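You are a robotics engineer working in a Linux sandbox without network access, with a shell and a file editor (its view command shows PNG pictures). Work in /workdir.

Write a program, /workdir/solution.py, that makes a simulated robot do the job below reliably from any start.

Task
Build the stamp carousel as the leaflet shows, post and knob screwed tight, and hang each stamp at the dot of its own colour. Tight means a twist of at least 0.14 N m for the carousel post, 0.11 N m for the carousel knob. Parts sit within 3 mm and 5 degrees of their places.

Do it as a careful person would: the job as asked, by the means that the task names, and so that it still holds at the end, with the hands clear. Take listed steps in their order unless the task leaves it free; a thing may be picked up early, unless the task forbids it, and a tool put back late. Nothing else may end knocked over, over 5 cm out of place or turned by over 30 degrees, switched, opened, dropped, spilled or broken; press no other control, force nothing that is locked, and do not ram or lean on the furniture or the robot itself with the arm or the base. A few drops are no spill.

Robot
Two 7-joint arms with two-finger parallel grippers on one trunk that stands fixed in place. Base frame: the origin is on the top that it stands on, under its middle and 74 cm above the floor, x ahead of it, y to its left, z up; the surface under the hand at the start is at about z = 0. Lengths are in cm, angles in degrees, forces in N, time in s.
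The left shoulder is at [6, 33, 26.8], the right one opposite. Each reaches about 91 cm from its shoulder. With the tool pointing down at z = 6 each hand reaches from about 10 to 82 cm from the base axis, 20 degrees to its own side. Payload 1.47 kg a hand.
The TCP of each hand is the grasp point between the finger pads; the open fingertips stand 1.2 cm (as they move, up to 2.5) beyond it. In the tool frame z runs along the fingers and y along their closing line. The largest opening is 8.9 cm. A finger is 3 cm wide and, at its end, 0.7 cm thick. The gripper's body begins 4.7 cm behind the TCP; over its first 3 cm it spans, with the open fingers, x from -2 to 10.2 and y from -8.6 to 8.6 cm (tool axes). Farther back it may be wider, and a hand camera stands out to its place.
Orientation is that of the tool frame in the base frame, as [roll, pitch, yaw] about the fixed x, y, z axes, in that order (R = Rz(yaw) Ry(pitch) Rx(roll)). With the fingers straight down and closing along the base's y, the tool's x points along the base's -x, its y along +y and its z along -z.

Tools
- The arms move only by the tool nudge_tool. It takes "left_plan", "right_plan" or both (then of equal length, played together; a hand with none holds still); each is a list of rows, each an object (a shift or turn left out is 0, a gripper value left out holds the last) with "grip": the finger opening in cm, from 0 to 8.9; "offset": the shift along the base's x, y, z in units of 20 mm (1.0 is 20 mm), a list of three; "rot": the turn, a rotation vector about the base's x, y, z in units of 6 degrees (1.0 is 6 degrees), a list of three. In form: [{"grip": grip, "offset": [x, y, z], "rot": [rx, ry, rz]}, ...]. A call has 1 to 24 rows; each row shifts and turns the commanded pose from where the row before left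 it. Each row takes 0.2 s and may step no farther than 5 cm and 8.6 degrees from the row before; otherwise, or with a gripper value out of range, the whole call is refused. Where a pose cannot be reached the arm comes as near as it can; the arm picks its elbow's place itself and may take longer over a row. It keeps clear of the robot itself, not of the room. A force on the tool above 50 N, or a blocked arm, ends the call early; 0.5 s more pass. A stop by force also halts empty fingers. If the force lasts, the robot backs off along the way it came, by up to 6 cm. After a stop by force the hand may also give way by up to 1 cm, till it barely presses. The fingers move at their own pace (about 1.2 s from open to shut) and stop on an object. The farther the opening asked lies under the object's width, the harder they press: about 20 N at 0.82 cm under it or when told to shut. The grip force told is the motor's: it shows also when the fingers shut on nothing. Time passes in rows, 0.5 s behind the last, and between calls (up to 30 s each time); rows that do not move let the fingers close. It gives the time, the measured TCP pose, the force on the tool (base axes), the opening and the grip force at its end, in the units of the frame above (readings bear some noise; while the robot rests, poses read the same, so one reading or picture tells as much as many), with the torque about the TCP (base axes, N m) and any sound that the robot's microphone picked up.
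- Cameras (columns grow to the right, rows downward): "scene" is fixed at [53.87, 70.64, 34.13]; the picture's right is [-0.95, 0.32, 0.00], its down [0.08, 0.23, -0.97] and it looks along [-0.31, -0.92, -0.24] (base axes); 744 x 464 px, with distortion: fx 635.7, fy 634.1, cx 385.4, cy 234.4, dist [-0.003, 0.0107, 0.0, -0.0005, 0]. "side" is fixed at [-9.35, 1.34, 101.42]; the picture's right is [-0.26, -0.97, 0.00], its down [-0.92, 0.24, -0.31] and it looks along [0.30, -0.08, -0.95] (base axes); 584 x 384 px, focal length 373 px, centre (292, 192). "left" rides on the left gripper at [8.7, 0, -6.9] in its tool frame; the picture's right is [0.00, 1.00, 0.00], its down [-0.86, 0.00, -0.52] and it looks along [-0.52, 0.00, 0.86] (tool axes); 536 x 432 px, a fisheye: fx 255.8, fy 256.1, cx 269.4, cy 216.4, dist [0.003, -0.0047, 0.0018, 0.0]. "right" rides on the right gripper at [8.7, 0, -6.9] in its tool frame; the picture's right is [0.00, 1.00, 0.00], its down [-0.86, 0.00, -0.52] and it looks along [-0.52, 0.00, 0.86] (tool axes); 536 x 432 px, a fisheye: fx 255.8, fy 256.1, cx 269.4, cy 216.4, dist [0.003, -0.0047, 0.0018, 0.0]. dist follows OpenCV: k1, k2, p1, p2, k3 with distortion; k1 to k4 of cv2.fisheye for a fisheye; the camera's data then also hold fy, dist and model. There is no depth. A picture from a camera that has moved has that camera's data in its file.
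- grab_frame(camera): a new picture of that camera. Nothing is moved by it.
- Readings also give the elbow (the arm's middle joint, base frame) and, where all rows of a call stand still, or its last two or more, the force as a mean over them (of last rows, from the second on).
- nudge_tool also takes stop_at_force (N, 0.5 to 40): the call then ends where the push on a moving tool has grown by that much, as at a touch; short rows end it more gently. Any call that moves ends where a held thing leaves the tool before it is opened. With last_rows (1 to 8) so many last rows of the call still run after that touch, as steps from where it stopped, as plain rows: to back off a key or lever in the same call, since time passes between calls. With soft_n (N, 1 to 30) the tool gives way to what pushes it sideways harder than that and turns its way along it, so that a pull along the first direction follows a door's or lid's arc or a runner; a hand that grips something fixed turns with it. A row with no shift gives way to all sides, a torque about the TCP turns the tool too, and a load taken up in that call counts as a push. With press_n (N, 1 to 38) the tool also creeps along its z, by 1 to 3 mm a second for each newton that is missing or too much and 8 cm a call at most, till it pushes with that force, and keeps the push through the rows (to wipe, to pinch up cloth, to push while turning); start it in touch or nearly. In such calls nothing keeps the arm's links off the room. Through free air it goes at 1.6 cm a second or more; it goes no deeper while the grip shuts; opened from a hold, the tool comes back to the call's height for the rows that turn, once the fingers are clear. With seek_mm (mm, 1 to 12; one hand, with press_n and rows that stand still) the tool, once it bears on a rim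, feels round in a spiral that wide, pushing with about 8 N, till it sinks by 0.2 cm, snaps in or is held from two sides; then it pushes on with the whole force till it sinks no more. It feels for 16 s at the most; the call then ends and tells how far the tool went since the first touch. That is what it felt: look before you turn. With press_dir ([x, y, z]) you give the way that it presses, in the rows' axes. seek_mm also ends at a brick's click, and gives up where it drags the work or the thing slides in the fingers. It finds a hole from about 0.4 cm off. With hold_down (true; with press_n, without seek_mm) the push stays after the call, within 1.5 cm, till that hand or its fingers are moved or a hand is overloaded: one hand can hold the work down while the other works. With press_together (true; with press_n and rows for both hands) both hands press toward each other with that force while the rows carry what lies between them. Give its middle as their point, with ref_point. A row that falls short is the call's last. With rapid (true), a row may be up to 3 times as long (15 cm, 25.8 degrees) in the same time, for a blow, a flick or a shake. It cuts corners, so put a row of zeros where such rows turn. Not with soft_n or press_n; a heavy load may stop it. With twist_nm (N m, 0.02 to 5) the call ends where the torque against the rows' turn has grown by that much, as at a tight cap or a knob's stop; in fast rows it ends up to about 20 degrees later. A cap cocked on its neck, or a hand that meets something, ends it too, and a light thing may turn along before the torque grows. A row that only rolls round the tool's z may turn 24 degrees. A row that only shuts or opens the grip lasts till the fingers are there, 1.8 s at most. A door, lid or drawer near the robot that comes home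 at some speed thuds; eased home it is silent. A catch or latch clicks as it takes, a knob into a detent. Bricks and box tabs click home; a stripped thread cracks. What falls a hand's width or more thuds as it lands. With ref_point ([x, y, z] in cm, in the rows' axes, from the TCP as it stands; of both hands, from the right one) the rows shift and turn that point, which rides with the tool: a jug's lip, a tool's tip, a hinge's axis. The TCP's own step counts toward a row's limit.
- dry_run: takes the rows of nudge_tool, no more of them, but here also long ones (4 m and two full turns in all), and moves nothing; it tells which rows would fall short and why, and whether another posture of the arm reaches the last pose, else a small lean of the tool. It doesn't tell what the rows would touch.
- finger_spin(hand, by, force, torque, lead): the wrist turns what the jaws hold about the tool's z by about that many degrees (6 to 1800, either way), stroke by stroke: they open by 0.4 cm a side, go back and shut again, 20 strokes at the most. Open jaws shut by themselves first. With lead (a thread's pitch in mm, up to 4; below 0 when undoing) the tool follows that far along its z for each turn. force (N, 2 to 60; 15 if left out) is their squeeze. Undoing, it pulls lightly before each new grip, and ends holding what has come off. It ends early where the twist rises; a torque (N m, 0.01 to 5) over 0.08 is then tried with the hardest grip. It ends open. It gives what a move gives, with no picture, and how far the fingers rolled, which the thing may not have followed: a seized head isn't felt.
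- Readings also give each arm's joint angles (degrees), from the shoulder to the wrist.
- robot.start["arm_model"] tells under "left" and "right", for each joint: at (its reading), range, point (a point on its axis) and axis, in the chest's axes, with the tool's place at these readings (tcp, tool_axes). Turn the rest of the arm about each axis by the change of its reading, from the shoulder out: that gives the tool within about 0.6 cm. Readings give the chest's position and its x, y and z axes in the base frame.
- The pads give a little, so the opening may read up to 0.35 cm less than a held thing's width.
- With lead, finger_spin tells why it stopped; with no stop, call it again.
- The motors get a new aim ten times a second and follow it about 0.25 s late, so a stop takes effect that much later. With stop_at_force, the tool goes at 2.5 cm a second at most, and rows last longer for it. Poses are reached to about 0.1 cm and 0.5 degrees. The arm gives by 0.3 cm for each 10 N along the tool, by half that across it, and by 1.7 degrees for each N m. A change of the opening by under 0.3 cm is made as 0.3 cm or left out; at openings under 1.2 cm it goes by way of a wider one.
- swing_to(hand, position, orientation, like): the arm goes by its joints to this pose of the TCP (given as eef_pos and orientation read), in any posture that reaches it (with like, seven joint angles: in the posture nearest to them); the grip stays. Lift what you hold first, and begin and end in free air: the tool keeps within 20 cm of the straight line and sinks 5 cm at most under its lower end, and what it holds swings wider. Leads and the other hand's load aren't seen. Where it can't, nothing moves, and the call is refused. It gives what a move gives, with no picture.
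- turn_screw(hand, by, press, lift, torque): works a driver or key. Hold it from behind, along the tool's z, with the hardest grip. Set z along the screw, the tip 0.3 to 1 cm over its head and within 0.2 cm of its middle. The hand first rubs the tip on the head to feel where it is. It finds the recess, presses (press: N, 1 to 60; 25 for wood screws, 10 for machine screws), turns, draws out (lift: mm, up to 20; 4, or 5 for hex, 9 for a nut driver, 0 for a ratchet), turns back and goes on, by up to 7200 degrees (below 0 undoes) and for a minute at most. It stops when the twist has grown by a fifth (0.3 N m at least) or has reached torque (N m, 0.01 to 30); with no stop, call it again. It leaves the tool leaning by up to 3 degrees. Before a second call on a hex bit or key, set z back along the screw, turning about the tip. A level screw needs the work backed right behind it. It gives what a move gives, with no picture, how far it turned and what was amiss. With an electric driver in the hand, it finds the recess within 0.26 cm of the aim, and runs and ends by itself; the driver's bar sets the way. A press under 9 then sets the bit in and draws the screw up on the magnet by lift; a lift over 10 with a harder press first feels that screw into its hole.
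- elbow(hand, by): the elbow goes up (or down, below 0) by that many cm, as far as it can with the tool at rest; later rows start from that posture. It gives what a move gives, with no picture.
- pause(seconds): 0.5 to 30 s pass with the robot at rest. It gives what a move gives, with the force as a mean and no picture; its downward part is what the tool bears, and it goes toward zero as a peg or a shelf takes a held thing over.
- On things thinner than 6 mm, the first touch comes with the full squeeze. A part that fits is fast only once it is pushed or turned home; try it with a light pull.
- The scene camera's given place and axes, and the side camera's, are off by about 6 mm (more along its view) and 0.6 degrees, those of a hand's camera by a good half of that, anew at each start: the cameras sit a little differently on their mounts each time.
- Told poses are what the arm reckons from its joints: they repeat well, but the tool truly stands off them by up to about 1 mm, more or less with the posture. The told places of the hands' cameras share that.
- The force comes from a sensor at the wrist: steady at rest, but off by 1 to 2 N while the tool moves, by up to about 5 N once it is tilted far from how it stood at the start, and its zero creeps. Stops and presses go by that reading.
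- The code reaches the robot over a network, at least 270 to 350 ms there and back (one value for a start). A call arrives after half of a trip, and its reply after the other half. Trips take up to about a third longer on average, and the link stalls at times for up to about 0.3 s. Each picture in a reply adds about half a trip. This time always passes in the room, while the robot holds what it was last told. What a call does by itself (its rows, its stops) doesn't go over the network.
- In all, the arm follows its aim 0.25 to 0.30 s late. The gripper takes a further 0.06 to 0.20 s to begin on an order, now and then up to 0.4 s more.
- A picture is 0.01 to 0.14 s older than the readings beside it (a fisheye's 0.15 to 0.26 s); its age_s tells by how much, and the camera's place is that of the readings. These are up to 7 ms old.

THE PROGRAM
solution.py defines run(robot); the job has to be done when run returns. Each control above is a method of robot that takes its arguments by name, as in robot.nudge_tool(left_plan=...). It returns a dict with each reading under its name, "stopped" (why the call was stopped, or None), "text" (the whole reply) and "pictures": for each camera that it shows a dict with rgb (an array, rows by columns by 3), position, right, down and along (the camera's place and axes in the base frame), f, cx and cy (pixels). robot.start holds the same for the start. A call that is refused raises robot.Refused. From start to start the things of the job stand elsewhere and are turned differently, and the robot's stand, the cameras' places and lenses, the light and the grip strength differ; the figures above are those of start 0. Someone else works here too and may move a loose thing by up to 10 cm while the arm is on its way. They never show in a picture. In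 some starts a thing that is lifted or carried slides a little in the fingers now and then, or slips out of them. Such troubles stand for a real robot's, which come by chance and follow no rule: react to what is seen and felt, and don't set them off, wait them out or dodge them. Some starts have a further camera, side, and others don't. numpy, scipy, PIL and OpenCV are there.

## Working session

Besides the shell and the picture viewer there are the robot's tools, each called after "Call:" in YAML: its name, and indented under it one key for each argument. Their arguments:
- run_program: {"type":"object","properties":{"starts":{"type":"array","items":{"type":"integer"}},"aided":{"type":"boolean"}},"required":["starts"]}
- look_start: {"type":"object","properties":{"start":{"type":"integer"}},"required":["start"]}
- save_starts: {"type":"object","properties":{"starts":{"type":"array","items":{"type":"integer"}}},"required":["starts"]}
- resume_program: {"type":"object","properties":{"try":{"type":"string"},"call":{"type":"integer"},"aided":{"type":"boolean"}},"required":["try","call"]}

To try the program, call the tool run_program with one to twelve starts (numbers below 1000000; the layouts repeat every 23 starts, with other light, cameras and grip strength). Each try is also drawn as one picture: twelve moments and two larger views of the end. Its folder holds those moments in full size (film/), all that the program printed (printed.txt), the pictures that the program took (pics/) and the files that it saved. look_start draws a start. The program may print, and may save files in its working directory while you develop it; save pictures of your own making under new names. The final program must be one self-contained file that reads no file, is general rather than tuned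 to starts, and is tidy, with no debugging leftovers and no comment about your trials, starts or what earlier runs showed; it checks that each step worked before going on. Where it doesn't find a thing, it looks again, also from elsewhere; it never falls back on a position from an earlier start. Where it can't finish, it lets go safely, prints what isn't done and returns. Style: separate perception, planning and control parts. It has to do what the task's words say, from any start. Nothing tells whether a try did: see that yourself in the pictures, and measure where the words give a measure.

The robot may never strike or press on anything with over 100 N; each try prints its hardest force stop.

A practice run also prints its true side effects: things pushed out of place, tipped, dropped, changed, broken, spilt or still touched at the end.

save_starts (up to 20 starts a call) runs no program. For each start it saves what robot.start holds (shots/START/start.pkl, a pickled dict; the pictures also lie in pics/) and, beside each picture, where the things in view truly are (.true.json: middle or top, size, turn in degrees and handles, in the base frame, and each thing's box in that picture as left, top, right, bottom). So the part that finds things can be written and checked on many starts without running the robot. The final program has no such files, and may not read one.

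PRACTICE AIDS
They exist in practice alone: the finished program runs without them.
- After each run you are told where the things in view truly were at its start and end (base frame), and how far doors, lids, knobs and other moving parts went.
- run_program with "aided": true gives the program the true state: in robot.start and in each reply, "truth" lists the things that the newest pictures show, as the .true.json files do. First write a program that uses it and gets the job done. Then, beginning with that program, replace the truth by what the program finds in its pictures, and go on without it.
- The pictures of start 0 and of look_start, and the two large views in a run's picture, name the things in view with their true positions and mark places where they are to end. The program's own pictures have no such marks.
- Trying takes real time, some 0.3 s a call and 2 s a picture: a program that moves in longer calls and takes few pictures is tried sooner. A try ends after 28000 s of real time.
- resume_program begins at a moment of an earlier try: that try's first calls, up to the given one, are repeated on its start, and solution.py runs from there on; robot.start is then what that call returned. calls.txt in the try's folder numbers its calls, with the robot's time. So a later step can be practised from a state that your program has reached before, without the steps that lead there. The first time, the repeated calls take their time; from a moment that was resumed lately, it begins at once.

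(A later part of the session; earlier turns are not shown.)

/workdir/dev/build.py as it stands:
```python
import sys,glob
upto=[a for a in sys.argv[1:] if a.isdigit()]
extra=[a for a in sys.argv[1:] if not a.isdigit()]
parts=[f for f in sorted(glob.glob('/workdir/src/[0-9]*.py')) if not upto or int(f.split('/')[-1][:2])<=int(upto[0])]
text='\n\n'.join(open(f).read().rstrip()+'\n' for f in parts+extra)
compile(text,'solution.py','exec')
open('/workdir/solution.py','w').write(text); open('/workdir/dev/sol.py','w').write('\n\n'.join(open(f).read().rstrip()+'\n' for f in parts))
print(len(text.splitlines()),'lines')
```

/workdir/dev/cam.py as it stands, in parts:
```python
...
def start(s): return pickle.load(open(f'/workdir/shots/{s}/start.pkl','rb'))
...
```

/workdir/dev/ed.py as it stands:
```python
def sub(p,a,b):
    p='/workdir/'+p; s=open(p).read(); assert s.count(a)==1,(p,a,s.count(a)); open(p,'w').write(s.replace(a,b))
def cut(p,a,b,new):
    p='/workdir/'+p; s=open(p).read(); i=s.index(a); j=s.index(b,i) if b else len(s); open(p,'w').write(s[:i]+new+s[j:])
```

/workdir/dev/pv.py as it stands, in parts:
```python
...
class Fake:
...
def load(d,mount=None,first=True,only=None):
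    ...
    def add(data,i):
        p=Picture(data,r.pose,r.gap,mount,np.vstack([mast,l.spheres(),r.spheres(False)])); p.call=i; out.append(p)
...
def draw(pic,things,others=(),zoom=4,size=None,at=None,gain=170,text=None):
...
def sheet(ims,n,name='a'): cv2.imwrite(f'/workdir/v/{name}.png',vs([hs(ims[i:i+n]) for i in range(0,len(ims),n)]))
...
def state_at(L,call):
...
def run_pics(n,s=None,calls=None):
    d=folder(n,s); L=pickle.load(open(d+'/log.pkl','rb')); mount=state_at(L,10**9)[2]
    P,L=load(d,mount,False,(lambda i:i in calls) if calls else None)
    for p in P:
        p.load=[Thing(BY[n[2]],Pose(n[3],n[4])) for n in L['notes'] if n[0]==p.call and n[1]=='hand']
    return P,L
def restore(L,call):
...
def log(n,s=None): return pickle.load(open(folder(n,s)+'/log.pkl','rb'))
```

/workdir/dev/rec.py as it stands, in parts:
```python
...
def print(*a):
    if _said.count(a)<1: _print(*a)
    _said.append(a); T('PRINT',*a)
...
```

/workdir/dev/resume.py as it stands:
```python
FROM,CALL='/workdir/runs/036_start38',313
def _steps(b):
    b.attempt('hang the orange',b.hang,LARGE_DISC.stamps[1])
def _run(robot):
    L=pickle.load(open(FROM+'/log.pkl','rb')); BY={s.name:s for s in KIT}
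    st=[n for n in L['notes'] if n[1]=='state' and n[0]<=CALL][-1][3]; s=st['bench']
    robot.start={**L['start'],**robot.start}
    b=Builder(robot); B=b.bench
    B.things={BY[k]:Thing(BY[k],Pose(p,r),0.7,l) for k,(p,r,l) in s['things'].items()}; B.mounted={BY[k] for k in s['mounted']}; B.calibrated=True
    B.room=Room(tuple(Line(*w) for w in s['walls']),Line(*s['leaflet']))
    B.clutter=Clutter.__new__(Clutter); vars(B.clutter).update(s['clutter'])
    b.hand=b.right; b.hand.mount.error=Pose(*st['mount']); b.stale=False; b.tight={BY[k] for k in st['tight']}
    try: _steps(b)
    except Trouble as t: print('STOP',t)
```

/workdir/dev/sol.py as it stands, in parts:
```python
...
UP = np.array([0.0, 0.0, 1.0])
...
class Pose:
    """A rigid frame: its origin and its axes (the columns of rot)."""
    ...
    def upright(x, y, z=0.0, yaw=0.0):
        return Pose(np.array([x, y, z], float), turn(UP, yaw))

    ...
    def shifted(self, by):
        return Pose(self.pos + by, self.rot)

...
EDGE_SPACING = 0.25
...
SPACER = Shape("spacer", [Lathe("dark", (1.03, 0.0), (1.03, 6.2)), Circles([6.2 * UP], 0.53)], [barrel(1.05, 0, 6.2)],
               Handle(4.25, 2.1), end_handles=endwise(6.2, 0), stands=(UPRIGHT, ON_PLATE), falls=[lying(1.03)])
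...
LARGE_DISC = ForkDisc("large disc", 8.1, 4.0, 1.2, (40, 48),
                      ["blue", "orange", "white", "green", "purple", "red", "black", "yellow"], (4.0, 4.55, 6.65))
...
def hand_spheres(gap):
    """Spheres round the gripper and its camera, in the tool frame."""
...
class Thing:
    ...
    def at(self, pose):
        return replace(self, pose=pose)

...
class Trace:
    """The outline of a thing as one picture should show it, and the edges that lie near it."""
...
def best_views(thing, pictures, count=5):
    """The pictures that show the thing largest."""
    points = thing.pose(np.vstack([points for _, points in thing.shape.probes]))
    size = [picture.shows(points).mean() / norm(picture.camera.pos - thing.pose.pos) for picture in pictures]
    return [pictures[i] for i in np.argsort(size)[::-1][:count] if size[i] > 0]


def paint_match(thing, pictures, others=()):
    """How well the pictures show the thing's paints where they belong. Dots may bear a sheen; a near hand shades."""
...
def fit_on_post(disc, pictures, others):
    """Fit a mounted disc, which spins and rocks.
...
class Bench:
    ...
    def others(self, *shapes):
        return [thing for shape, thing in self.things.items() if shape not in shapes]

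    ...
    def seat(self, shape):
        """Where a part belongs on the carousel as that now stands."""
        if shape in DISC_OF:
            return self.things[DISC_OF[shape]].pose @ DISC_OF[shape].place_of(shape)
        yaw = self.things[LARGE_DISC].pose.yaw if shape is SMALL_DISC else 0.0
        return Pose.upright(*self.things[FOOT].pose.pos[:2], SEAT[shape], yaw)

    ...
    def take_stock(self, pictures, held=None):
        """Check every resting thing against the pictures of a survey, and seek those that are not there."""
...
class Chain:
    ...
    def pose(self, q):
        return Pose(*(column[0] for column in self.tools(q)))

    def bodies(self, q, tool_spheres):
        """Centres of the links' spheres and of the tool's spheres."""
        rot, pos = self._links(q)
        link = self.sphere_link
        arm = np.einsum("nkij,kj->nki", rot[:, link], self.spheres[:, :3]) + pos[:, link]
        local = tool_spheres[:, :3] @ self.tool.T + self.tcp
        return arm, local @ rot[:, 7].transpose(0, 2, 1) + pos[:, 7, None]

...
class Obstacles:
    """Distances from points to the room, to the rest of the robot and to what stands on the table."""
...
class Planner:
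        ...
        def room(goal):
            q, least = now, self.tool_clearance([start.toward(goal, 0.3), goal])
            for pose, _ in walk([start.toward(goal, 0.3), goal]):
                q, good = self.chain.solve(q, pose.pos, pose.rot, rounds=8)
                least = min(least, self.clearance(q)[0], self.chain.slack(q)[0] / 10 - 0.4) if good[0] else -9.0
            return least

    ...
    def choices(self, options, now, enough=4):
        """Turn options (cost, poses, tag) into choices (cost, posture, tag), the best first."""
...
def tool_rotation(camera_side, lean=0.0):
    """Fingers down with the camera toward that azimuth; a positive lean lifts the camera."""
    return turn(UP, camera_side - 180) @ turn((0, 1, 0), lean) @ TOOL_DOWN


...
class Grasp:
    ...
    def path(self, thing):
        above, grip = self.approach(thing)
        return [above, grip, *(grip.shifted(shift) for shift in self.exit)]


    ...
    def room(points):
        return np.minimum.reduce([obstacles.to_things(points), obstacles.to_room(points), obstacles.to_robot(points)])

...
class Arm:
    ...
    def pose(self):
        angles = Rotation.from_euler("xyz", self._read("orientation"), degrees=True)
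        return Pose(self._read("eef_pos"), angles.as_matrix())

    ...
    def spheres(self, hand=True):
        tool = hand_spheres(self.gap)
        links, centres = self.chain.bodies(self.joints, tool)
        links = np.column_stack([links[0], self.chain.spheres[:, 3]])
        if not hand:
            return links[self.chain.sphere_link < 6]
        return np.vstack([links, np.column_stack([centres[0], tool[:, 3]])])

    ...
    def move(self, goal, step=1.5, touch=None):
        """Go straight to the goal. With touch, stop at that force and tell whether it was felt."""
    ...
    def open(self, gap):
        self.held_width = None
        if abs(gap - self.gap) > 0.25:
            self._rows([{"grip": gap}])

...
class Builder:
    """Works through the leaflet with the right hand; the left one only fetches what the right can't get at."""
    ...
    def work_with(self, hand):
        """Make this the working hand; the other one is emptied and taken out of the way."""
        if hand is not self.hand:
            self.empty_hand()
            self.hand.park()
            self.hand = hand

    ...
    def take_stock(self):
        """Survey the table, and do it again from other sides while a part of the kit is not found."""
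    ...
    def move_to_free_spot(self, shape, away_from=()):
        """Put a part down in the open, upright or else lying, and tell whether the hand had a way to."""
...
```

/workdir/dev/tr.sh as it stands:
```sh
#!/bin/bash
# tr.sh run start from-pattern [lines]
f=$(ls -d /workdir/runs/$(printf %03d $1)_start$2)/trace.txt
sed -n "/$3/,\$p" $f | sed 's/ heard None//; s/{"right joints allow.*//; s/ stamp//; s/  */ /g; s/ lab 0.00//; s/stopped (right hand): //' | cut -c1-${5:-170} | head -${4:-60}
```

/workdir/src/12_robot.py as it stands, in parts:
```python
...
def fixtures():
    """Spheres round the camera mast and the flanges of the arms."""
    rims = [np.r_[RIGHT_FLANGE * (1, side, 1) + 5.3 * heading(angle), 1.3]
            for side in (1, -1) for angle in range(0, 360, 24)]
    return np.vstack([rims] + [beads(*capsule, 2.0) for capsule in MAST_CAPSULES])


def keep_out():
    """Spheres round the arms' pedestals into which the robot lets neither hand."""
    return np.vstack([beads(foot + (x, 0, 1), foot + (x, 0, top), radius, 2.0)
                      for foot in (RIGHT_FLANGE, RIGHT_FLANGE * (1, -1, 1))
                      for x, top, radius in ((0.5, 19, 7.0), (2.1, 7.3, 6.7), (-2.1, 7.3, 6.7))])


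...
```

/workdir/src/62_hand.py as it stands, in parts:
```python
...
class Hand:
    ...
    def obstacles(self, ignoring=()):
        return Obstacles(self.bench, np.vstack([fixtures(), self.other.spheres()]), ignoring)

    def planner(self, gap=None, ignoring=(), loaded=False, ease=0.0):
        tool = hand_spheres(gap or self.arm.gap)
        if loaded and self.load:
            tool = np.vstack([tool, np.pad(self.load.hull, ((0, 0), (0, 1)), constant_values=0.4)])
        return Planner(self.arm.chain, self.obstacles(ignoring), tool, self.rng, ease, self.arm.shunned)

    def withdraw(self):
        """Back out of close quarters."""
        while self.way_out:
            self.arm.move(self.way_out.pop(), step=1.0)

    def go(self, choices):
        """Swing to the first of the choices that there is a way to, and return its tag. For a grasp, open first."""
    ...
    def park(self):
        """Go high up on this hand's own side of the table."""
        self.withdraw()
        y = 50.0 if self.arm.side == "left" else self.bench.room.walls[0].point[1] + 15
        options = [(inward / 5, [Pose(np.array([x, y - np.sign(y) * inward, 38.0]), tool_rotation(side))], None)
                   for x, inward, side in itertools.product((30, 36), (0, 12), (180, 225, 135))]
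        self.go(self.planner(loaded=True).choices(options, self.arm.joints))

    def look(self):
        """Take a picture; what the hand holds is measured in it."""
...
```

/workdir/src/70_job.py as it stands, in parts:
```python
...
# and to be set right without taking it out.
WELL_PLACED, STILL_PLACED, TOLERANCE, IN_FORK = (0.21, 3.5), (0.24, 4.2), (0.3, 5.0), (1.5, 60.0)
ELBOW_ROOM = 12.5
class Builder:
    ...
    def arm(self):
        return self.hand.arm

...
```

```bash
cd /workdir/dev && python3 - <<'E'
from pv import *
for n in (33,34,35,36,39):
  for d in sorted(glob.glob('/workdir/runs/%03d_start*'%n)):
    if not os.path.exists(d+'/log.pkl'): continue
    L=pickle.load(open(d+'/log.pkl','rb')); s=int(d.split('start')[1]); P=L['start']['pictures']; c=[c for _,_,c in L['calls'] if 'left_eef_pos' in c][-1]
    st=state_at(L,10**9)[3]
    print(s%23,s,np.round(P['scene']['position']),np.round(P['scene']['along'],1),'side' in P and np.round(P['side']['position']),np.round(c['left_eef_pos']),np.round(L['start']['left_eef_pos']),'wall %.0f'%st['bench']['walls'][0][0][1])
E
```

```text
11 11 [54. 48. 42.] [-0.3 -0.9 -0.4] [ 12. -58. 106.] [36. 50. 38.] [38. -8. 32.] wall -76
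15 15 [-11.  -5.  79.] [ 0.4 -0.4 -0.9] [ 39. -20. 107.] [36. 50. 38.] [46. -4. 22.] wall -90
17 17 [43. 97. 58.] [-0.1 -0.9 -0.4] [-26.  32.  69.] [36. 50. 38.] [46. -7. 26.] wall -60
22 22 [-10.  -2.  78.] [ 0.4 -0.1 -0.9] [ -2.  14. 102.] [36. 50. 38.] [39. -4. 28.] wall -50
0 23 [ 31. 111.  37.] [-0.1 -1.  -0.2] [ -5. -26. 140.] [36. 50. 38.] [39.  4. 31.] wall -52
5 28 [21. 66. 43.] [ 0.1 -0.9 -0.4] [10.  5. 97.] [36. 50. 38.] [46.  3. 34.] wall -50
6 29 [28. 81. 47.] [ 0.  -0.9 -0.4] [ -8.   5. 105.] [36. 50. 38.] [38.  9. 33.] wall -47
7 7 [59. 50. 45.] [-0.5 -0.8 -0.4] [  9. -11. 104.] [36. 50. 38.] [45. -9. 27.] wall -65
2 25 [52. 68. 38.] [-0.3 -0.9 -0.3] [-6. -4. 96.] [36. 50. 38.] [38.  9. 29.] wall -47
3 26 [43. 96. 37.] [-0.1 -1.  -0.2] [  6.   1. 101.] [36. 50. 38.] [49. -9. 24.] wall -64
4 27 [27. 52. 52.] [ 0.1 -0.9 -0.5] [-33.  35.  38.] [36. 50. 38.] [46. -8. 27.] wall -66
8 31 [43. 64. 47.] [-0.2 -0.9 -0.4] [ 12.  -4. 103.] [36. 50. 38.] [54. -0. 27.] wall -54
9 32 [42. 80. 32.] [-0.1 -1.  -0.2] [ -4.  19. 106.] [36. 50. 38.] [46. -1. 32.] wall -52
10 33 [25. 72. 50.] [ 0.  -0.9 -0.5] [ 10.   3. 102.] [36. 50. 38.] [45.  9. 26.] wall -47
12 35 [59. 62. 48.] [-0.4 -0.8 -0.4] [ -4.  28. 139.] [36. 50. 38.] [46. -0. 30.] wall -58
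13 36 [-10.  -2.  78.] [ 0.4 -0.1 -0.9] [ 24.  -6. 102.] [36. 50. 38.] [46. -6. 22.] wall -57
14 37 [44. 83. 55.] [-0.1 -0.9 -0.4] [  9.  -7. 104.] [36. 50. 38.] [39. -6. 29.] wall -72
16 39 [51. 51. 34.] [-0.4 -0.9 -0.3] [-13.  36.  68.] [36. 50. 38.] [46. -7. 26.] wall -67
18 41 [49. 79. 56.] [-0.2 -0.8 -0.5] [ -7.   4. 113.] [36. 50. 38.] [45.  9. 25.] wall -45
1 24 [33. 80. 42.] [-0.  -0.9 -0.4] [ -0.  -1. 101.] [36. 50. 38.] [38.  8. 34.] wall -46
7 30 [60. 45. 53.] [-0.5 -0.7 -0.5] [-29.  42.  53.] [36. 50. 38.] [39. -7. 31.] wall -65
11 34 [45. 48. 51.] [-0.3 -0.8 -0.5] [  8.  -3. 103.] [36. 50. 38.] [46. -3. 27.] wall -76
15 38 [-12.  -5.  79.] [ 0.3 -0.4 -0.9] [ 38. -67. 108.] [36. 50. 38.] [45. -8. 30.] wall -90
17 40 [18. 62. 52.] [ 0.2 -0.9 -0.5] [  5.   4. 102.] [36. 50. 38.] [46. -8. 26.] wall -60
18 41 [49. 79. 56.] [-0.2 -0.8 -0.5] [ -7.   4. 113.] [36. 50. 38.] [45.  9. 25.] wall -45
19 42 [38. 51. 46.] [-0.2 -0.9 -0.4] [ 10. -37. 106.] [36. 50. 38.] [39. -6. 32.] wall -67
20 43 [49. 50. 41.] [-0.2 -0.9 -0.3] [ 12. -19. 107.] [36. 50. 38.] [46. -1. 30.] wall -73
21 44 [29. 50. 46.] [ 0.  -0.9 -0.4] [ 12. -43. 109.] [36. 50. 38.] [46. -7. 22.] wall -84
22 45 [24. 73. 52.] [-0.1 -0.9 -0.5] [  5. -14. 108.] [36. 50. 38.] [46. -3. 25.] wall -49
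15 38 [-12.  -5.  79.] [ 0.3 -0.4 -0.9] [ 38. -67. 108.] [36. 50. 38.] [45. -8. 30.] wall -90
18 41 [49. 79. 56.] [-0.2 -0.8 -0.5] [ -7.   4. 113.] [36. 50. 38.] [45.  9. 25.] wall -45
22 45 [24. 73. 52.] [-0.1 -0.9 -0.5] [  5. -14. 108.] [36. 50. 38.] [46. -3. 25.] wall -49
0 46 [29. 71. 51.] [-0.1 -0.9 -0.4] [ 10.  12. 104.] [36. 50. 38.] [52. -1. 29.] wall -52
1 47 [45. 80. 36.] [-0.2 -0.9 -0.3] [  2.   2. 102.] [36. 50. 38.] [43. 16. 27.] wall -46
2 48 [48. 71. 30.] [-0.3 -0.9 -0.2] [-11. -10. 131.] [36. 50. 38.] [39.  6. 29.] wall -47
3 49 [36. 61. 37.] [-0.1 -1.  -0.3] [  6.  -4. 103.] [36. 50. 38.] [46. -2. 34.] wall -64
4 50 [-10.  -3.  78.] [ 0.4 -0.2 -0.9] [ 20.  -5. 101.] [36. 50. 38.] [45. -9. 25.] wall -66
5 51 [40. 97. 60.] [-0.1 -0.9 -0.4] [ 4.  2. 96.] [36. 50. 38.] [46.  3. 31.] wall -50
6 52 [26. 78. 36.] [-0.1 -1.  -0.3] [  0.   6. 104.] [36. 50. 38.] [46.  8. 24.] wall -47
7 53 [37. 60. 37.] [-0.1 -1.  -0.3] [  9.  -7. 104.] [36. 50. 38.] [46. -3. 27.] wall -65
8 54 [34. 73. 33.] [-0.1 -1.  -0.2] [ 10.  -6. 105.] [36. 50. 38.] [46. -3. 30.] wall -54
9 55 [43. 79. 34.] [-0.2 -0.9 -0.2] [ -1.  -5. 111.] [36. 50. 38.] [39.  4. 29.] wall -52
10 56 [42. 74. 43.] [-0.2 -0.9 -0.4] [-10. -13.  98.] [36. 50. 38.] [39.  6. 30.] wall -47
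11 57 [39. 49. 53.] [-0.2 -0.8 -0.5] [  7. -47. 107.] [36. 50. 38.] [39. -4. 31.] wall -76
12 58 [58. 59. 56.] [-0.4 -0.8 -0.5] [-24.  31.  90.] [36. 50. 38.] [46. -8. 25.] wall -58
13 59 [55. 64. 32.] [-0.4 -0.9 -0.2] [ 2. 10. 98.] [36. 50. 38.] [46. -2. 35.] wall -57
14 60 [43. 51. 35.] [-0.3 -0.9 -0.3] [ 12. -46. 108.] [36. 50. 38.] [46. -7. 25.] wall -72
15 61 [40. 73. 61.] [-0.2 -0.9 -0.4] [  7. -46. 111.] [36. 50. 38.] [39. -4. 31.] wall -90
16 62 [66. 82. 39.] [-0.4 -0.9 -0.2] [-39.  35. 106.] [36. 50. 38.] [46. -3. 35.] wall -67
```

```bash
cd /workdir && dev/tr.sh 39 53 "put the large" 9 200; echo; dev/tr.sh 39 58 "hang the red" 60 200 | grep -v "mounted.*True" | head -50
```

```text
[97] ===== put the large disc on cpu 38 clock 305.8
[102] refit large disc True d [-0.03 0.02 0. ] yaw -0.0 tilt 0.0 sup 0.47 paint 1.05
[102] take large disc [41.49 -4.04 0. ] y-93.2 t0.0 side 30 lean 40 w 2.4 exit 1
[106] PRINT Trying to put the large disc on: the fingers did not find the large disc.
[134] refit large disc False d [0. 0. 0.] yaw 0.0 tilt 0.0 sup 0.47 paint 0.13
[134] stock: missing [] lying [] changed [('large disc', '[ 36.7 -10.45 -0. ] y-93.4 t0.0')] leaflet 51.3
[137] refit large disc True d [0.02 0. 0. ] yaw -0.0 tilt 0.0 sup 0.52 paint 1.05
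[137] take large disc [ 36.72 -10.44 -0. ] y-93.4 t0.0 side -135 lean 40 w 2.4 exit 1
[145] inhand large disc d [0.11 0.04 0.01] [-0.19 -0.88 -0.03] sup 0.62

[279] ===== hang the red cpu 146 clock 711.9
[283] refit red True d [-0. -0.18 0. ] yaw -0.7 tilt 0.0 sup 0.54 paint 1.04 lab 0.50
[286] refit red True d [-0.01 0.04 0. ] yaw 0.6 tilt 0.0 sup 0.52 paint 1.02 lab 0.81
[286] take red [20.7 14.24 0. ] y42.8 t0.0 side 15 lean 0 w 2.2 exit 1
[293] inhand red d [-0. 0.03 -0.02] [-0.15 0.64 0.73] sup 0.57
[293] refit large disc True d [ 0.07 -0.11 0.03] yaw -0.3 tilt 0.2 sup 0.72 paint 0.98
[296] release red off [-0.08 0.08 -0.03] F [0.1 0.4 0.4]
[300] refit large disc True d [ 0.03 -0.05 0. ] yaw 0.1 tilt 0.2 sup 0.68 paint 1.02
[308] PRINT Trying to hang the red: the red stamp hangs off its place.
[311] refit large disc True d [ 0.01 -0.04 -0.07] yaw -0.0 tilt 0.3 sup 0.64 paint 1.03
[311] take red [30.15 -9.89 3.34] y105.9 t1.4 side 0 lean 0 w 2.2 exit 1
[317] release red off [0.05 0.03 0. ] F [ 0.2 0.4 -0.2]
[318] straightened red True
[321] refit large disc True d [-0. -0.02 -0.01] yaw -0.1 tilt 0.2 sup 0.65 paint 1.03
[321] ===== hang the green cpu 151 clock 783.6
[325] refit green True d [-0.06 0.04 0. ] yaw 0.1 tilt 0.0 sup 0.68 paint 1.08 lab 0.68
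[331] refit green True d [0.07 0.12 0. ] yaw -0.6 tilt 0.0 sup 0.74 paint 1.07 lab 0.68
[331] take green [ 19.11 -39.75 0. ] y-169.2 t0.0 side 90 lean -20 w 2.2 exit 1
[340] inhand green d [-0.04 0.01 -0.11] [0.15 0.77 0.16] sup 0.59
[340] refit large disc True d [-0.04 0.03 0.06] yaw -0.2 tilt 0.2 sup 0.62 paint 1.04
[343] release green off [-0.02 0.06 0.05] F [0.5 0. 0.1]
[347] refit large disc True d [0.03 0.02 0.02] yaw 0.6 tilt 0.1 sup 0.64 paint 1.03
[347] ===== hang the yellow cpu 155 clock 835.3
[351] refit yellow True d [ 0.07 -0.08 0. ] yaw -0.1 tilt 0.0 sup 0.55 paint 1.03 lab 0.43
[355] refit yellow True d [-0.03 -0.02 0. ] yaw 0.0 tilt 0.0 sup 0.53 paint 1.08 lab 0.74
[355] take yellow [8. 8.78 0. ] y47.0 t0.0 side -15 lean 0 w 2.2 exit 1
[363] inhand yellow d [ 0. 0.02 -0.08] [-0.18 -0.42 0.08] sup 0.53
[363] refit large disc True d [ 0.08 0.04 -0.04] yaw -0.1 tilt 0.9 sup 0.63 paint 1.02
[366] release yellow off [-0.03 0.01 -0.01] F [ 0.1 0.1 -0.1]
[370] refit large disc True d [ 0.01 0.02 -0.03] yaw 0.0 tilt 0.3 sup 0.65 paint 0.87
[370] ===== inspect the discs cpu 158 clock 880.2
[391] ===== put the spacer on cpu 161 clock 914.9
[395] refit spacer True d [-0. -0.17 -0. ] yaw 0.0 tilt 0.0 sup 0.89 paint 1.08
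[395] take spacer [ 14.4 -26.2 -0. ] y0.1 t0.0 side 75 lean -55 w 2.1 exit 1
[402] inhand spacer d [0.01 0.04 0.01] [-0.05 -0.84 0.07] sup 0.97
[402] refit large disc False d [0. 0. 0.] yaw 0.0 tilt 0.1 sup 0.59 paint 0.97
[405] inhand spacer d [0.03 0.01 0.02] [ 0.02 -0.33 -0.02] sup 0.97
[406] refit large disc False d [0. 0. 0.] yaw 0.0 tilt 0.1 sup 0.59 paint 0.97
[406] PRINT Trying to put the spacer on: the carousel is no longer in its place.
[410] inhand spacer d [ 0. -0.01 0. ] [-0. 0.63 -0.01] sup 0.87
[413] inhand spacer d [0.01 0.02 0.01] [-0.05 -0.05 0.06] sup 0.92
[416] inhand spacer d [-0.02 -0.01 -0.02] [ 0.04 -0.11 -0.06] sup 0.97
[419] inhand spacer d [-0.01 0.02 -0.01] [-0.03 0.53 0.05] sup 0.97
[422] inhand spacer d [ 0.01 -0.03 0.01] [ 0.07 -0.22 -0.11] sup 0.95
[425] inhand spacer d [-0.01 -0. -0. ] [ 0.01 -0.26 -0.01] sup 0.97
[428] inhand spacer d [-0.02 -0.01 -0.01] [ 0.03 0.3 -0.04] sup 0.97
```

```bash
cd /workdir/dev && python3 - <<'E'
from pv import *
P,L=run_pics(39,58,{402,406}); b=restore(L,401); B=b.bench
for i in (390,402,440): print([(t['centre'],t['yaw'],t['tilt']) for t in L['calls'][i-1][2].get('truth') or [] if 'large' in t['name']])
d=B.things[LARGE_DISC]; print(d.pose.pos,d.pose.yaw); o=B.others(LARGE_DISC,SPACER)
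level=d.at(Pose.upright(*B.seat(LARGE_DISC).pos,d.pose.yaw)); ims=[]
for pics in (P[:1],P):
    t=fit_on_post(level,best_views(level,pics),o); print(t.pose.pos,t.pose.yaw,t.support,paint_match(t,pics,o),sum(len(Trace(t,p,o,1).points) for p in pics)*EDGE_SPACING)
    ims.append(draw(pics[-1],[t],o,zoom=2,size=(300,260),at=t.pose.pos))
sheet(ims,2)
E
```

```text
[([32.0, -16.3, 8.7], -120.0, 0)]
[([32.0, -16.3, 8.7], -120.0, 0)]
[([32.0, -16.3, 8.7], -120.0, 0)]
[ 31.92 -16.27   7.73] -119.72698288837584
[ 31.95 -16.3    7.58] -119.66016240712491 0.6437374834961165 0.9732186095050434 17.5
[ 31.95 -16.3    7.58] -119.66016240712491 0.6437374834961165 0.9732186095050434 17.5
```

View /workdir/v/a.png

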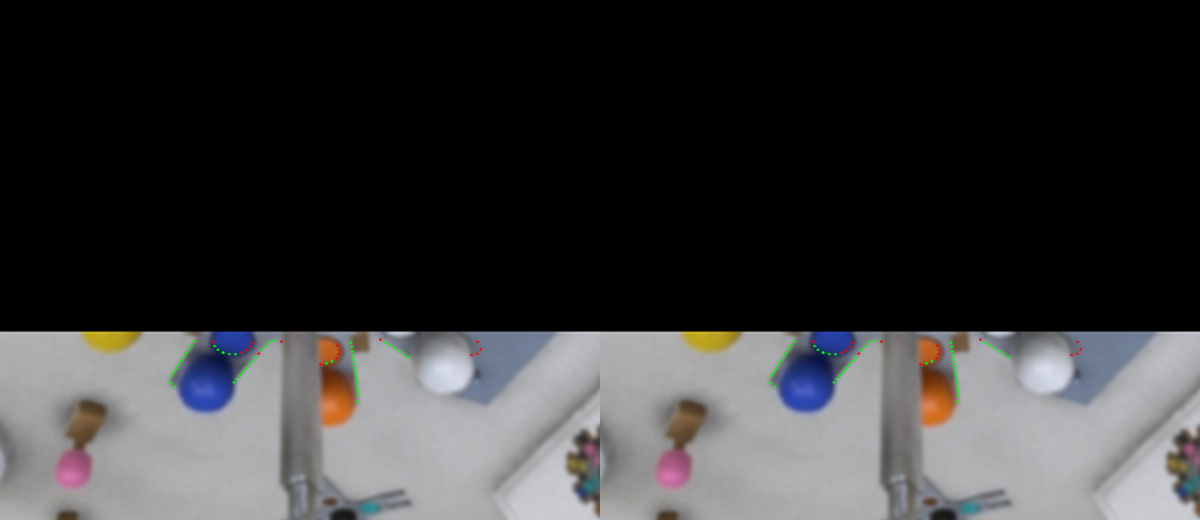

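```bash
cd /workdir && dev/tr.sh 39 58 "carousel is no longer" 40 200 | grep -v "inhand" | head -24
```

```text
[406] PRINT Trying to put the spacer on: the carousel is no longer in its place.
[434] stock: missing ['spacer'] lying [] changed [] leaflet 50.8
[437] refit large disc False d [0. 0. 0.] yaw 0.0 tilt 0.5 sup 0.61 paint 1.00
[441] refit large disc False d [0. 0. 0.] yaw 0.0 tilt 0.5 sup 0.61 paint 1.00
[441] PRINT Trying to put the spacer on: the carousel is no longer in its place.
[469] stock: missing ['spacer'] lying [] changed [] leaflet 50.8
[475] ~ nudge_tool stopped in row 21 (right hand): the force on the tool changed by as mu [39.23, 4.43, 6.34] [0.3, 0.1, 0.4] {}
[475] release spacer off [-0.04 0.04 0.06] F [0.3 0.1 0.4]
[481] refit spacer True d [-0.17 0.02 -0. ] yaw 0.0 tilt 0.0 sup 0.89 paint 0.88
[481] take spacer [39.83 4.27 -0. ] y90.0 t0.0 side 60 lean 0 w 2.1 exit 1
[488] refit large disc True d [ 0.06 -0.04 -0.21] yaw -0.1 tilt 0.3 sup 0.61 paint 1.02
[494] ~ nudge_tool stopped in row 12 (right hand): the force on the tool changed by as mu [31.98, -16.33, 15.8] [0.0, 0.1, 0.7] {}
[494] lower 0.11 xy [-0.05 0.01] F [0. 0.1 0.7]
[494] release spacer off [-0.05 0.01 0.11] F [0. 0.1 0.7]
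[498] refit large disc True d [ 0.03 -0.01 0.04] yaw 0.0 tilt 0.5 sup 0.62 paint 1.02
[498] mounted spacer True rel [ 0.02 -0.01 -0.12] [ 0. 0. 180.] sup 0.79 paint 1.08
[498] ===== put the small disc on cpu 188 clock 1131.0
[502] refit small disc True d [ 0.05 -0.01 0. ] yaw -0.1 tilt 0.0 sup 0.58 paint 1.00
```

```bash
cd /workdir/dev && cat > e.py <<'E'
from ed import *
sub('src/70_job.py',"(0.21, 3.5), (0.24, 4.2), (0.3, 5.0)","(0.175, 3.3), (0.21, 3.9), (0.3, 5.0)")
sub('src/12_robot.py','''def keep_out():''','''def fixed_cameras(pictures):
    """Spheres round those cameras that ride on neither hand."""
    return np.reshape([[*picture["position"], 4.0] for name, picture in pictures.items()
                       if name not in ("left", "right")], (-1, 4))


def keep_out():''')
sub('src/62_hand.py','''        return Obstacles(self.bench, np.vstack([fixtures(), self.other.spheres()]), ignoring)
''','''        cameras = fixed_cameras(self.arm.robot.start["pictures"])
        return Obstacles(self.bench, np.vstack([fixtures(), cameras, self.other.spheres()]), ignoring)
''')
cut('src/62_hand.py','''        y = 50.0 if self.arm.side''','''        self.go(self.planner(loaded=True).choices(options, self.arm.joints))

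    def look''','''        wall = self.bench.room.walls[0].point[1]
        places = ((6, -4, 18, 30), (62, 52)) if self.arm.side == "left" else ((30, 36), (wall + 15, wall + 27))
        options = [(rank, [Pose(np.array([x, y, 38.0]), tool_rotation(side))], None)
                   for rank, (y, x) in enumerate(itertools.product(*places[::-1])) for side in (180, 225, 135, 270)]
''')
E
python3 e.py; cat t_park.py; sed -n '/def park/,/def look/p' ../src/62_hand.py
```

```text
from pv import *
for s in range(23):
    b=Builder(Fake(start(s))); H=b.left; t=time.time(); pl=H.planner()
    ch=pl.choices([(0.0,[Pose(H.home-(back,0,0),tool_rotation(side))],None) for back in (6,0) for side in (180,225,135)],H.arm.joints)
    print(s,len(ch),[(w and len(w)) for c in ch[:2] for w in [pl.way(H.arm.joints,c[1])]],end=' | ')
    def park(self):
        """Go high up on this hand's own side of the table."""
        self.withdraw()
        wall = self.bench.room.walls[0].point[1]
        places = ((6, -4, 18, 30), (62, 52)) if self.arm.side == "left" else ((30, 36), (wall + 15, wall + 27))
        options = [(rank, [Pose(np.array([x, y, 38.0]), tool_rotation(side))], None)
                   for rank, (y, x) in enumerate(itertools.product(*places[::-1])) for side in (180, 225, 135, 270)]
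        self.go(self.planner(loaded=True).choices(options, self.arm.joints))

    def look(self):
```

```bash
cd /workdir/dev && cat > e.py <<'E'
from ed import *
cut('src/62_hand.py','''        places = ((6, -4''','''        self.go(self.planner(loaded=True).choices(options, self.arm.joints))

    def look''','''        xs, ys = ((6, -4, 18, 30), (62, 52)) if self.arm.side == "left" else ((30, 36), (wall + 15, wall + 27))
        options = [(rank, [Pose(np.array([x, y, 38.0]), tool_rotation(side))], None)
                   for rank, (y, x) in enumerate(itertools.product(ys, xs)) for side in (180, 225, 135, 270)]
''')
E
python3 e.py; cd ..; python3 dev/build.py dev/rec.py; cd dev; cat > t_park.py <<'E'
from pv import *
ims=[]; seen=set()
for n in (33,34,35,36,39):
  for d in sorted(glob.glob('/workdir/runs/%03d_start*'%n)):
    if not os.path.exists(d+'/log.pkl'): continue
    L=pickle.load(open(d+'/log.pkl','rb')); s=int(d.split('start')[1]); b=Builder(Fake(L['start'])); H=b.left; W=[]
    H.arm.swing=lambda q:W.append(q) or True
    t=time.time(); H.park(); p=H.arm.chain.pose(W[-1]); print(s,len(W),p.pos.round(),round(p.yaw),'%.1f'%(time.time()-t),end=' | ')
    c=L['start']['pictures'].get('side')
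    if c and s%23 not in seen and c['position'][2]>90:
        im=np.ascontiguousarray(c['rgb'][...,::-1]); R=np.array([c['right'],c['down'],c['along']]); ok=True
        for z,col in ((0,(0,255,0)),(38,(0,0,255))):
            v=R@(np.array([6,62,z])-c['position']); u=(int(v[0]/v[2]*c['f']+c['cx']),int(v[1]/v[2]*c['f']+c['cy'])); cv2.circle(im,u,8,col,3)
            if z==0 and not(0<u[0]<im.shape[1] and 0<u[1]<im.shape[0]): ok=False
        if ok: seen.add(s%23); cv2.putText(im,str(s%23),(5,30),0,1,(0,255,255),2); ims.append(cv2.resize(im,(320,220)))
sheet(ims,5)
E
python3 t_park.py
```

```text
2622 lines
11 2 [ 6. 62. 38.] -90 0.1 | 15 2 [ 6. 62. 38.] -90 0.1 | 17 3 [ 6. 62. 38.] -90 0.1 | 22 2 [ 6. 62. 38.] -90 0.1 | 23 2 [ 6. 62. 38.] -90 0.1 | 28 3 [ 6. 62. 38.] -90 0.4 | 29 2 [ 6. 62. 38.] -90 0.1 | 7 3 [ 6. 62. 38.] -90 0.1 | 25 2 [ 6. 62. 38.] -90 0.1 | 26 3 [ 6. 62. 38.] -90 0.1 | 27 4 [ 6. 62. 38.] -90 3.6 | 31 3 [ 6. 62. 38.] -90 0.1 | 32 3 [ 6. 62. 38.] -90 0.1 | 33 3 [ 6. 62. 38.] -90 0.1 | 35 2 [ 6. 62. 38.] -90 0.0 | 36 3 [ 6. 62. 38.] -90 0.1 | 37 2 [ 6. 62. 38.] -90 0.1 | 39 4 [ 6. 62. 38.] 180 6.7 | 41 2 [ 6. 62. 38.] -90 0.0 | 24 2 [ 6. 62. 38.] -90 0.0 | 30 2 [ 6. 62. 38.] 135 0.1 | 34 3 [ 6. 62. 38.] -90 0.3 | 38 3 [ 6. 62. 38.] -90 0.1 | 40 4 [ 6. 62. 38.] 135 3.8 | 41 2 [ 6. 62. 38.] -90 0.1 | 42 4 [ 6. 62. 38.] -90 0.6 | 43 3 [ 6. 62. 38.] -90 0.1 | 44 4 [ 6. 62. 38.] -90 7.4 | 45 3 [ 6. 62. 38.] -90 0.1 | 38 3 [ 6. 62. 38.] -90 0.1 | 41 2 [ 6. 62. 38.] -90 0.1 | 45 3 [ 6. 62. 38.] -90 0.1 | 46 3 [ 6. 62. 38.] -90 0.1 | 47 2 [ 6. 62. 38.] -90 0.1 | 48 2 [ 6. 62. 38.] -90 0.1 | 49 3 [ 6. 62. 38.] -90 0.2 | 50 3 [ 6. 62. 38.] -90 0.1 | 51 2 [ 6. 62. 38.] -90 0.1 | 52 2 [ 6. 62. 38.] -90 0.1 | 53 3 [ 6. 62. 38.] -90 0.2 | 54 3 [ 6. 62. 38.] -90 0.1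 | 55 2 [ 6. 62. 38.] -90 0.1 | 56 2 [ 6. 62. 38.] -90 0.1 | 57 4 [ 6. 62. 38.] -90 0.8 | 58 3 [ 6. 62. 38.] -90 0.1 | 59 3 [ 6. 62. 38.] -90 0.2 | 60 3 [ 6. 62. 38.] -90 0.3 | 61 2 [ 6. 62. 38.] -90 0.1 | 62 3 [ 6. 62. 38.] -90 0.2 | 
```

View /workdir/v/a.png

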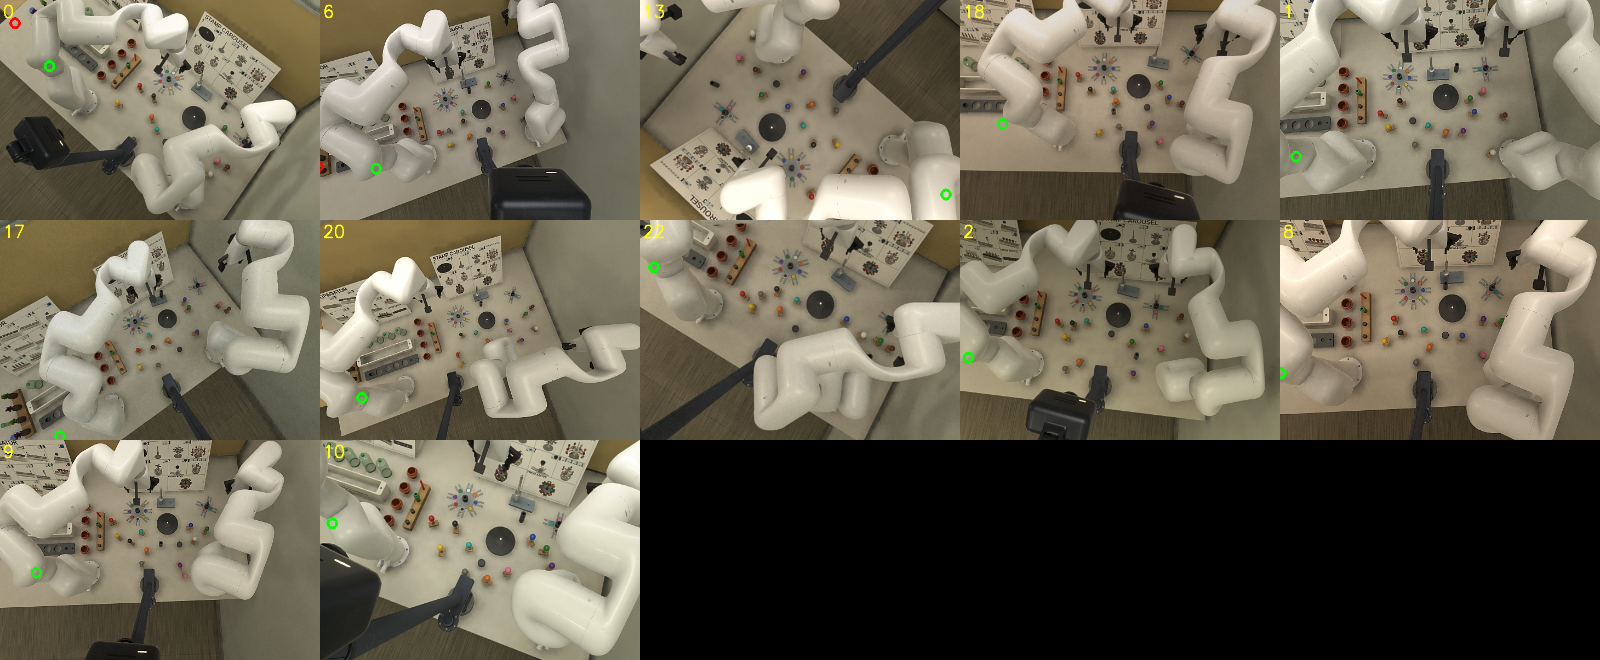

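```bash
cd /workdir/dev && cat > e.py <<'E'
from ed import *
cut('src/62_hand.py','''    def park(self):''','''    def look(self):''','''    def park(self):
        """Go high up on this hand's own side of the table."""
        def choices_at(x, y):
            options = [(0.0, [Pose(np.array([x + ahead, y, 38.0]), tool_rotation(side))], None)
                       for ahead in (0, 6) for side in (180, 225, 135, 270)]
            return self.planner(loaded=True).choices(options, self.arm.joints)[:2]

        self.withdraw()
        wall = self.bench.room.walls[0].point[1]
        places = {"left": [(6, 68), (30, 50), (32, 34)], "right": [(30, wall + 15), (30, wall + 27), (30, wall + 39)]}
        self.go(choice for place in places[self.arm.side] for choice in choices_at(*place))

''')
E
python3 e.py; cd ..; python3 dev/build.py dev/rec.py; cd dev; cat > t_park.py <<'E'
from pv import *
rng=np.random.default_rng(0)
for n in (36,39):
  for d in sorted(glob.glob('/workdir/runs/%03d_start*'%n)):
    L=pickle.load(open(d+'/log.pkl','rb')); s=int(d.split('start')[1]); print(s,end=': ')
    b=restore(L,len(L['calls'])-4); H=b.right; W=[]; H.arm.swing=lambda q:W.append(q) or True; H.park(); p=H.arm.chain.pose(W[-1]); print('R',len(W),(p.pos-(0,b.bench.room.walls[0].point[1],0)).round(),end=' | ')
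    for k in range(4):
        if k: L['start']['pictures']['scene']['position']=rng.uniform((18,44,30),(50,62,58))
        b=Builder(Fake(L['start'])); H=b.left; W=[]
        H.arm.swing=lambda q:W.append(q) or True
        t=time.time()
        try: H.park(); p=H.arm.chain.pose(W[-1]); print(len(W),p.pos[:2].round(),'miny %.0f'%(H.arm.chain.bodies(W[-1],hand_spheres(8))[0][0,:,1]-H.arm.chain.spheres[:,3]).min(),'%.0fs'%(time.time()-t),end=' | ')
        except NoWay: print('NOWAY',L['start']['pictures']['scene']['position'],end=' | ')
    print(flush=True)
E
python3 t_park.py
```

```text
2625 lines
38: R 1 [30. 15. 38.] | 3 [12. 68.] miny 19 0s | 3 [12. 68.] miny 19 0s | 2 [36. 50.] miny 18 9s | 3 [12. 68.] miny 19 2s | 
41: R 1 [36. 15. 38.] | 2 [12. 68.] miny 19 0s | 2 [12. 68.] miny 19 0s | 3 [12. 68.] miny 19 2s | 4 [ 6. 68.] miny 19 2s | 
45: R 1 [30. 15. 38.] | 3 [ 6. 68.] miny 19 1s | 3 [12. 68.] miny 19 0s | 4 [12. 68.] miny 19 3s | 4 [12. 68.] miny 19 3s | 
46: R 1 [30. 15. 38.] | 4 [12. 68.] miny 19 1s | 4 [12. 68.] miny 19 1s | 4 [12. 68.] miny 19 1s | 3 [12. 68.] miny 19 3s | 
47: R 1 [30. 15. 38.] | 2 [12. 68.] miny 21 0s | 2 [12. 68.] miny 21 1s | 2 [12. 68.] miny 21 0s | 3 [12. 68.] miny 21 1s | 
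48: R 1 [36. 15. 38.] | 2 [12. 68.] miny 19 0s | 2 [12. 68.] miny 19 0s | 3 [ 6. 68.] miny 19 1s | 3 [12. 68.] miny 19 0s | 
49: R 1 [30. 15. 38.] | 3 [12. 68.] miny 19 1s | 3 [12. 68.] miny 19 0s | 3 [12. 68.] miny 19 0s | 3 [12. 68.] miny 19 0s | 
50: R 1 [30. 15. 38.] | 3 [12. 68.] miny 19 0s | 4 [12. 68.] miny 19 4s | 4 [12. 68.] miny 19 4s | 3 [36. 50.] miny 10 9s | 
51: R 1 [30. 15. 38.] | 3 [12. 68.] miny 19 0s | 3 [12. 68.] miny 19 2s | 3 [12. 68.] miny 19 2s | 4 [12. 68.] miny 19 1s | 
52: R 1 [30. 15. 38.] | 2 [12. 68.] miny 19 0s | 4 [12. 68.] miny 19 3s | 3 [12. 68.] miny 19 4s | 2 [12. 68.] miny 19 0s | 
53: R 1 [30. 15. 38.] | 4 [12. 68.] miny 19 1s | 3 [12. 68.] miny 19 0s | 3 [12. 68.] miny 19 0s | 4 [ 6. 68.] miny 19 1s | 
54: R 1 [30. 15. 38.] | 3 [12. 68.] miny 19 0s | 3 [12. 68.] miny 19 1s | 3 [12. 68.] miny 19 0s | 3 [12. 68.] miny 19 3s | 
55: R 1 [30. 15. 38.] | 2 [12. 68.] miny 20 0s | 3 [ 6. 68.] miny 19 0s | 2 [12. 68.] miny 20 0s | 3 [12. 68.] miny 20 0s | 
56: R 1 [30. 15. 38.] | 2 [12. 68.] miny 19 0s | 3 [12. 68.] miny 19 0s | 4 [12. 68.] miny 19 4s | 3 [12. 68.] miny 19 0s | 
57: R 1 [30. 15. 38.] | 4 [12. 68.] miny 19 4s | 3 [12. 68.] miny 19 0s | 4 [12. 68.] miny 19 1s | 2 [12. 68.] miny 19 0s | 
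58: R 1 [30. 15. 38.] | 3 [12. 68.] miny 19 0s | 1 [38. 34.] miny 22 9s | 3 [12. 68.] miny 19 1s | 4 [12. 68.] miny 19 1s | 
59: R 1 [30. 15. 38.] | 3 [12. 68.] miny 19 0s | 3 [12. 68.] miny 19 0s | 4 [12. 68.] miny 19 1s | 3 [12. 68.] miny 19 0s | 
60: R 1 [30. 15. 38.] | 2 [12. 68.] miny 19 0s | 4 [12. 68.] miny 20 9s | 4 [12. 68.] miny 19 1s | 3 [12. 68.] miny 19 0s | 
61: R 1 [30. 15. 38.] | 2 [12. 68.] miny 19 0s | 3 [12. 68.] miny 19 1s | 4 [12. 68.] miny 19 1s | 2 [12. 68.] miny 19 0s | 
62: R 1 [30. 15. 38.] | 2 [12. 68.] miny 19 0s | 2 [12. 68.] miny 19 0s | 4 [12. 68.] miny 19 1s | 3 [12. 68.] miny 19 1s | 
```

```bash
cd /workdir && grep -n "=====" runs/039_start56/trace.txt | head -4; sed -n 56,62p runs/039_start56/calls.txt
```

```text
1:[2] ===== make room round the foot cpu 0 clock 0.0
14:[59] ===== put the post on cpu 36 clock 144.8
23:[84] ===== screw the post tight cpu 38 clock 193.6
30:[113] ===== put the large disc on cpu 39 clock 335.8
56 133.8 s grab_frame
57 137.6 s nudge_tool
58 142.6 s nudge_tool
59 144.8 s nudge_tool
60 147.5 s nudge_tool
61 150.4 s nudge_tool
62 152.8 s swing_to
```

```bash
cd /workdir && python3 - <<'E'
s=open('dev/resume.py').read()
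i=s.index('def _run')
open('dev/resume.py','w').write('''FROM,CALL='/workdir/runs/039_start56',59
def _steps(b):
    b.arm.move(b.arm.aim.shifted(9*UP))
    b.work_with(b.left)
    for k in (7,1,2):
        print(LARGE_DISC.stamps[k].name,b.move_to_free_spot(LARGE_DISC.stamps[k]))
    b.work_with(b.right)
    b.take_stock()
'''+s[i:])
E
python3 dev/build.py dev/rec.py dev/resume.py
```

```text
2646 lines
```

Call:
resume_program:
  try: "039_start56"
  call: 59
  aided: true

```text
start 56: the program ran to its end; ended at 387 s after 251 calls; force stops 0; side effects: stamp orange is still touched; picture: runs/040_start56/film.png
truly, at the start (base frame, cm): carousel foot middle [27.6, -4.4, 1.4], turned 176.0 degrees; spacer tube middle [39.4, -8.9, 3.1], turned -141.0 degrees; large fork disc middle [38.2, 16.4, 1.1], turned -82.0 degrees; black knob stamp middle [24.8, 14.2, 3.4], turned -162.0 degrees; yellow knob stamp middle [13.8, 15.1, 3.4], turned 14.0 degrees; blue knob stamp middle [32.4, -15.6, 3.4], turned -136.0 degrees; orange knob stamp middle [10.8, -5.9, 3.4], turned -99.0 degrees; white knob stamp middle [5.8, -23.4, 3.4], turned 48.0 degrees; green knob stamp middle [30.4, -21.9, 3.4], turned 105.0 degrees; purple knob stamp middle [24.9, -26.0, 3.4], turned -16.0 degrees; red knob stamp middle [22.8, 23.6, 3.4], turned 130.0 degrees; small fork disc middle [43.6, -23.5, 1.1], turned 95.0 degrees; pink knob stamp middle [16.8, -11.8, 3.1], turned -47.0 degrees; teal knob stamp middle [19.4, 5.7, 3.1], turned -78.0 degrees; brown knob stamp middle [18.9, -34.4, 3.1], turned 162.0 degrees; grey knob stamp middle [9.6, 2.7, 3.1], turned 124.0 degrees
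truly, at the end (base frame, cm): carousel foot middle [27.6, -4.4, 1.4], turned 176.0 degrees; spacer tube middle [39.4, -8.9, 3.1], turned -141.0 degrees; large fork disc middle [38.2, 16.4, 1.1], turned -82.0 degrees; black knob stamp middle [24.8, 14.2, 3.4], turned -162.0 degrees; yellow knob stamp middle [13.5, 7.1, 3.4], turned 44.0 degrees; blue knob stamp middle [40.1, -34.9, 3.4], turned -180.0 degrees; orange knob stamp middle [18.9, -20.4, 11.0], turned 52.0 degrees; white knob stamp middle [5.8, -23.4, 3.4], turned 48.0 degrees; green knob stamp middle [30.4, -21.9, 3.4], turned 105.0 degrees; purple knob stamp middle [24.9, -26.0, 3.4], turned -16.0 degrees; red knob stamp middle [22.8, 23.6, 3.4], turned 130.0 degrees; small fork disc middle [43.6, -23.5, 1.1], turned 95.0 degrees; pink knob stamp middle [16.8, -11.8, 3.1], turned -47.0 degrees; teal knob stamp middle [19.4, 5.7, 3.1], turned -78.0 degrees; brown knob stamp middle [18.9, -34.4, 3.1], turned 162.0 degrees; grey knob stamp middle [9.6, 2.7, 3.1], turned 124.0 degrees
yellow stamp True
orange stamp False
white stamp False
STOP the orange stamp can't be moved to a free spot
```

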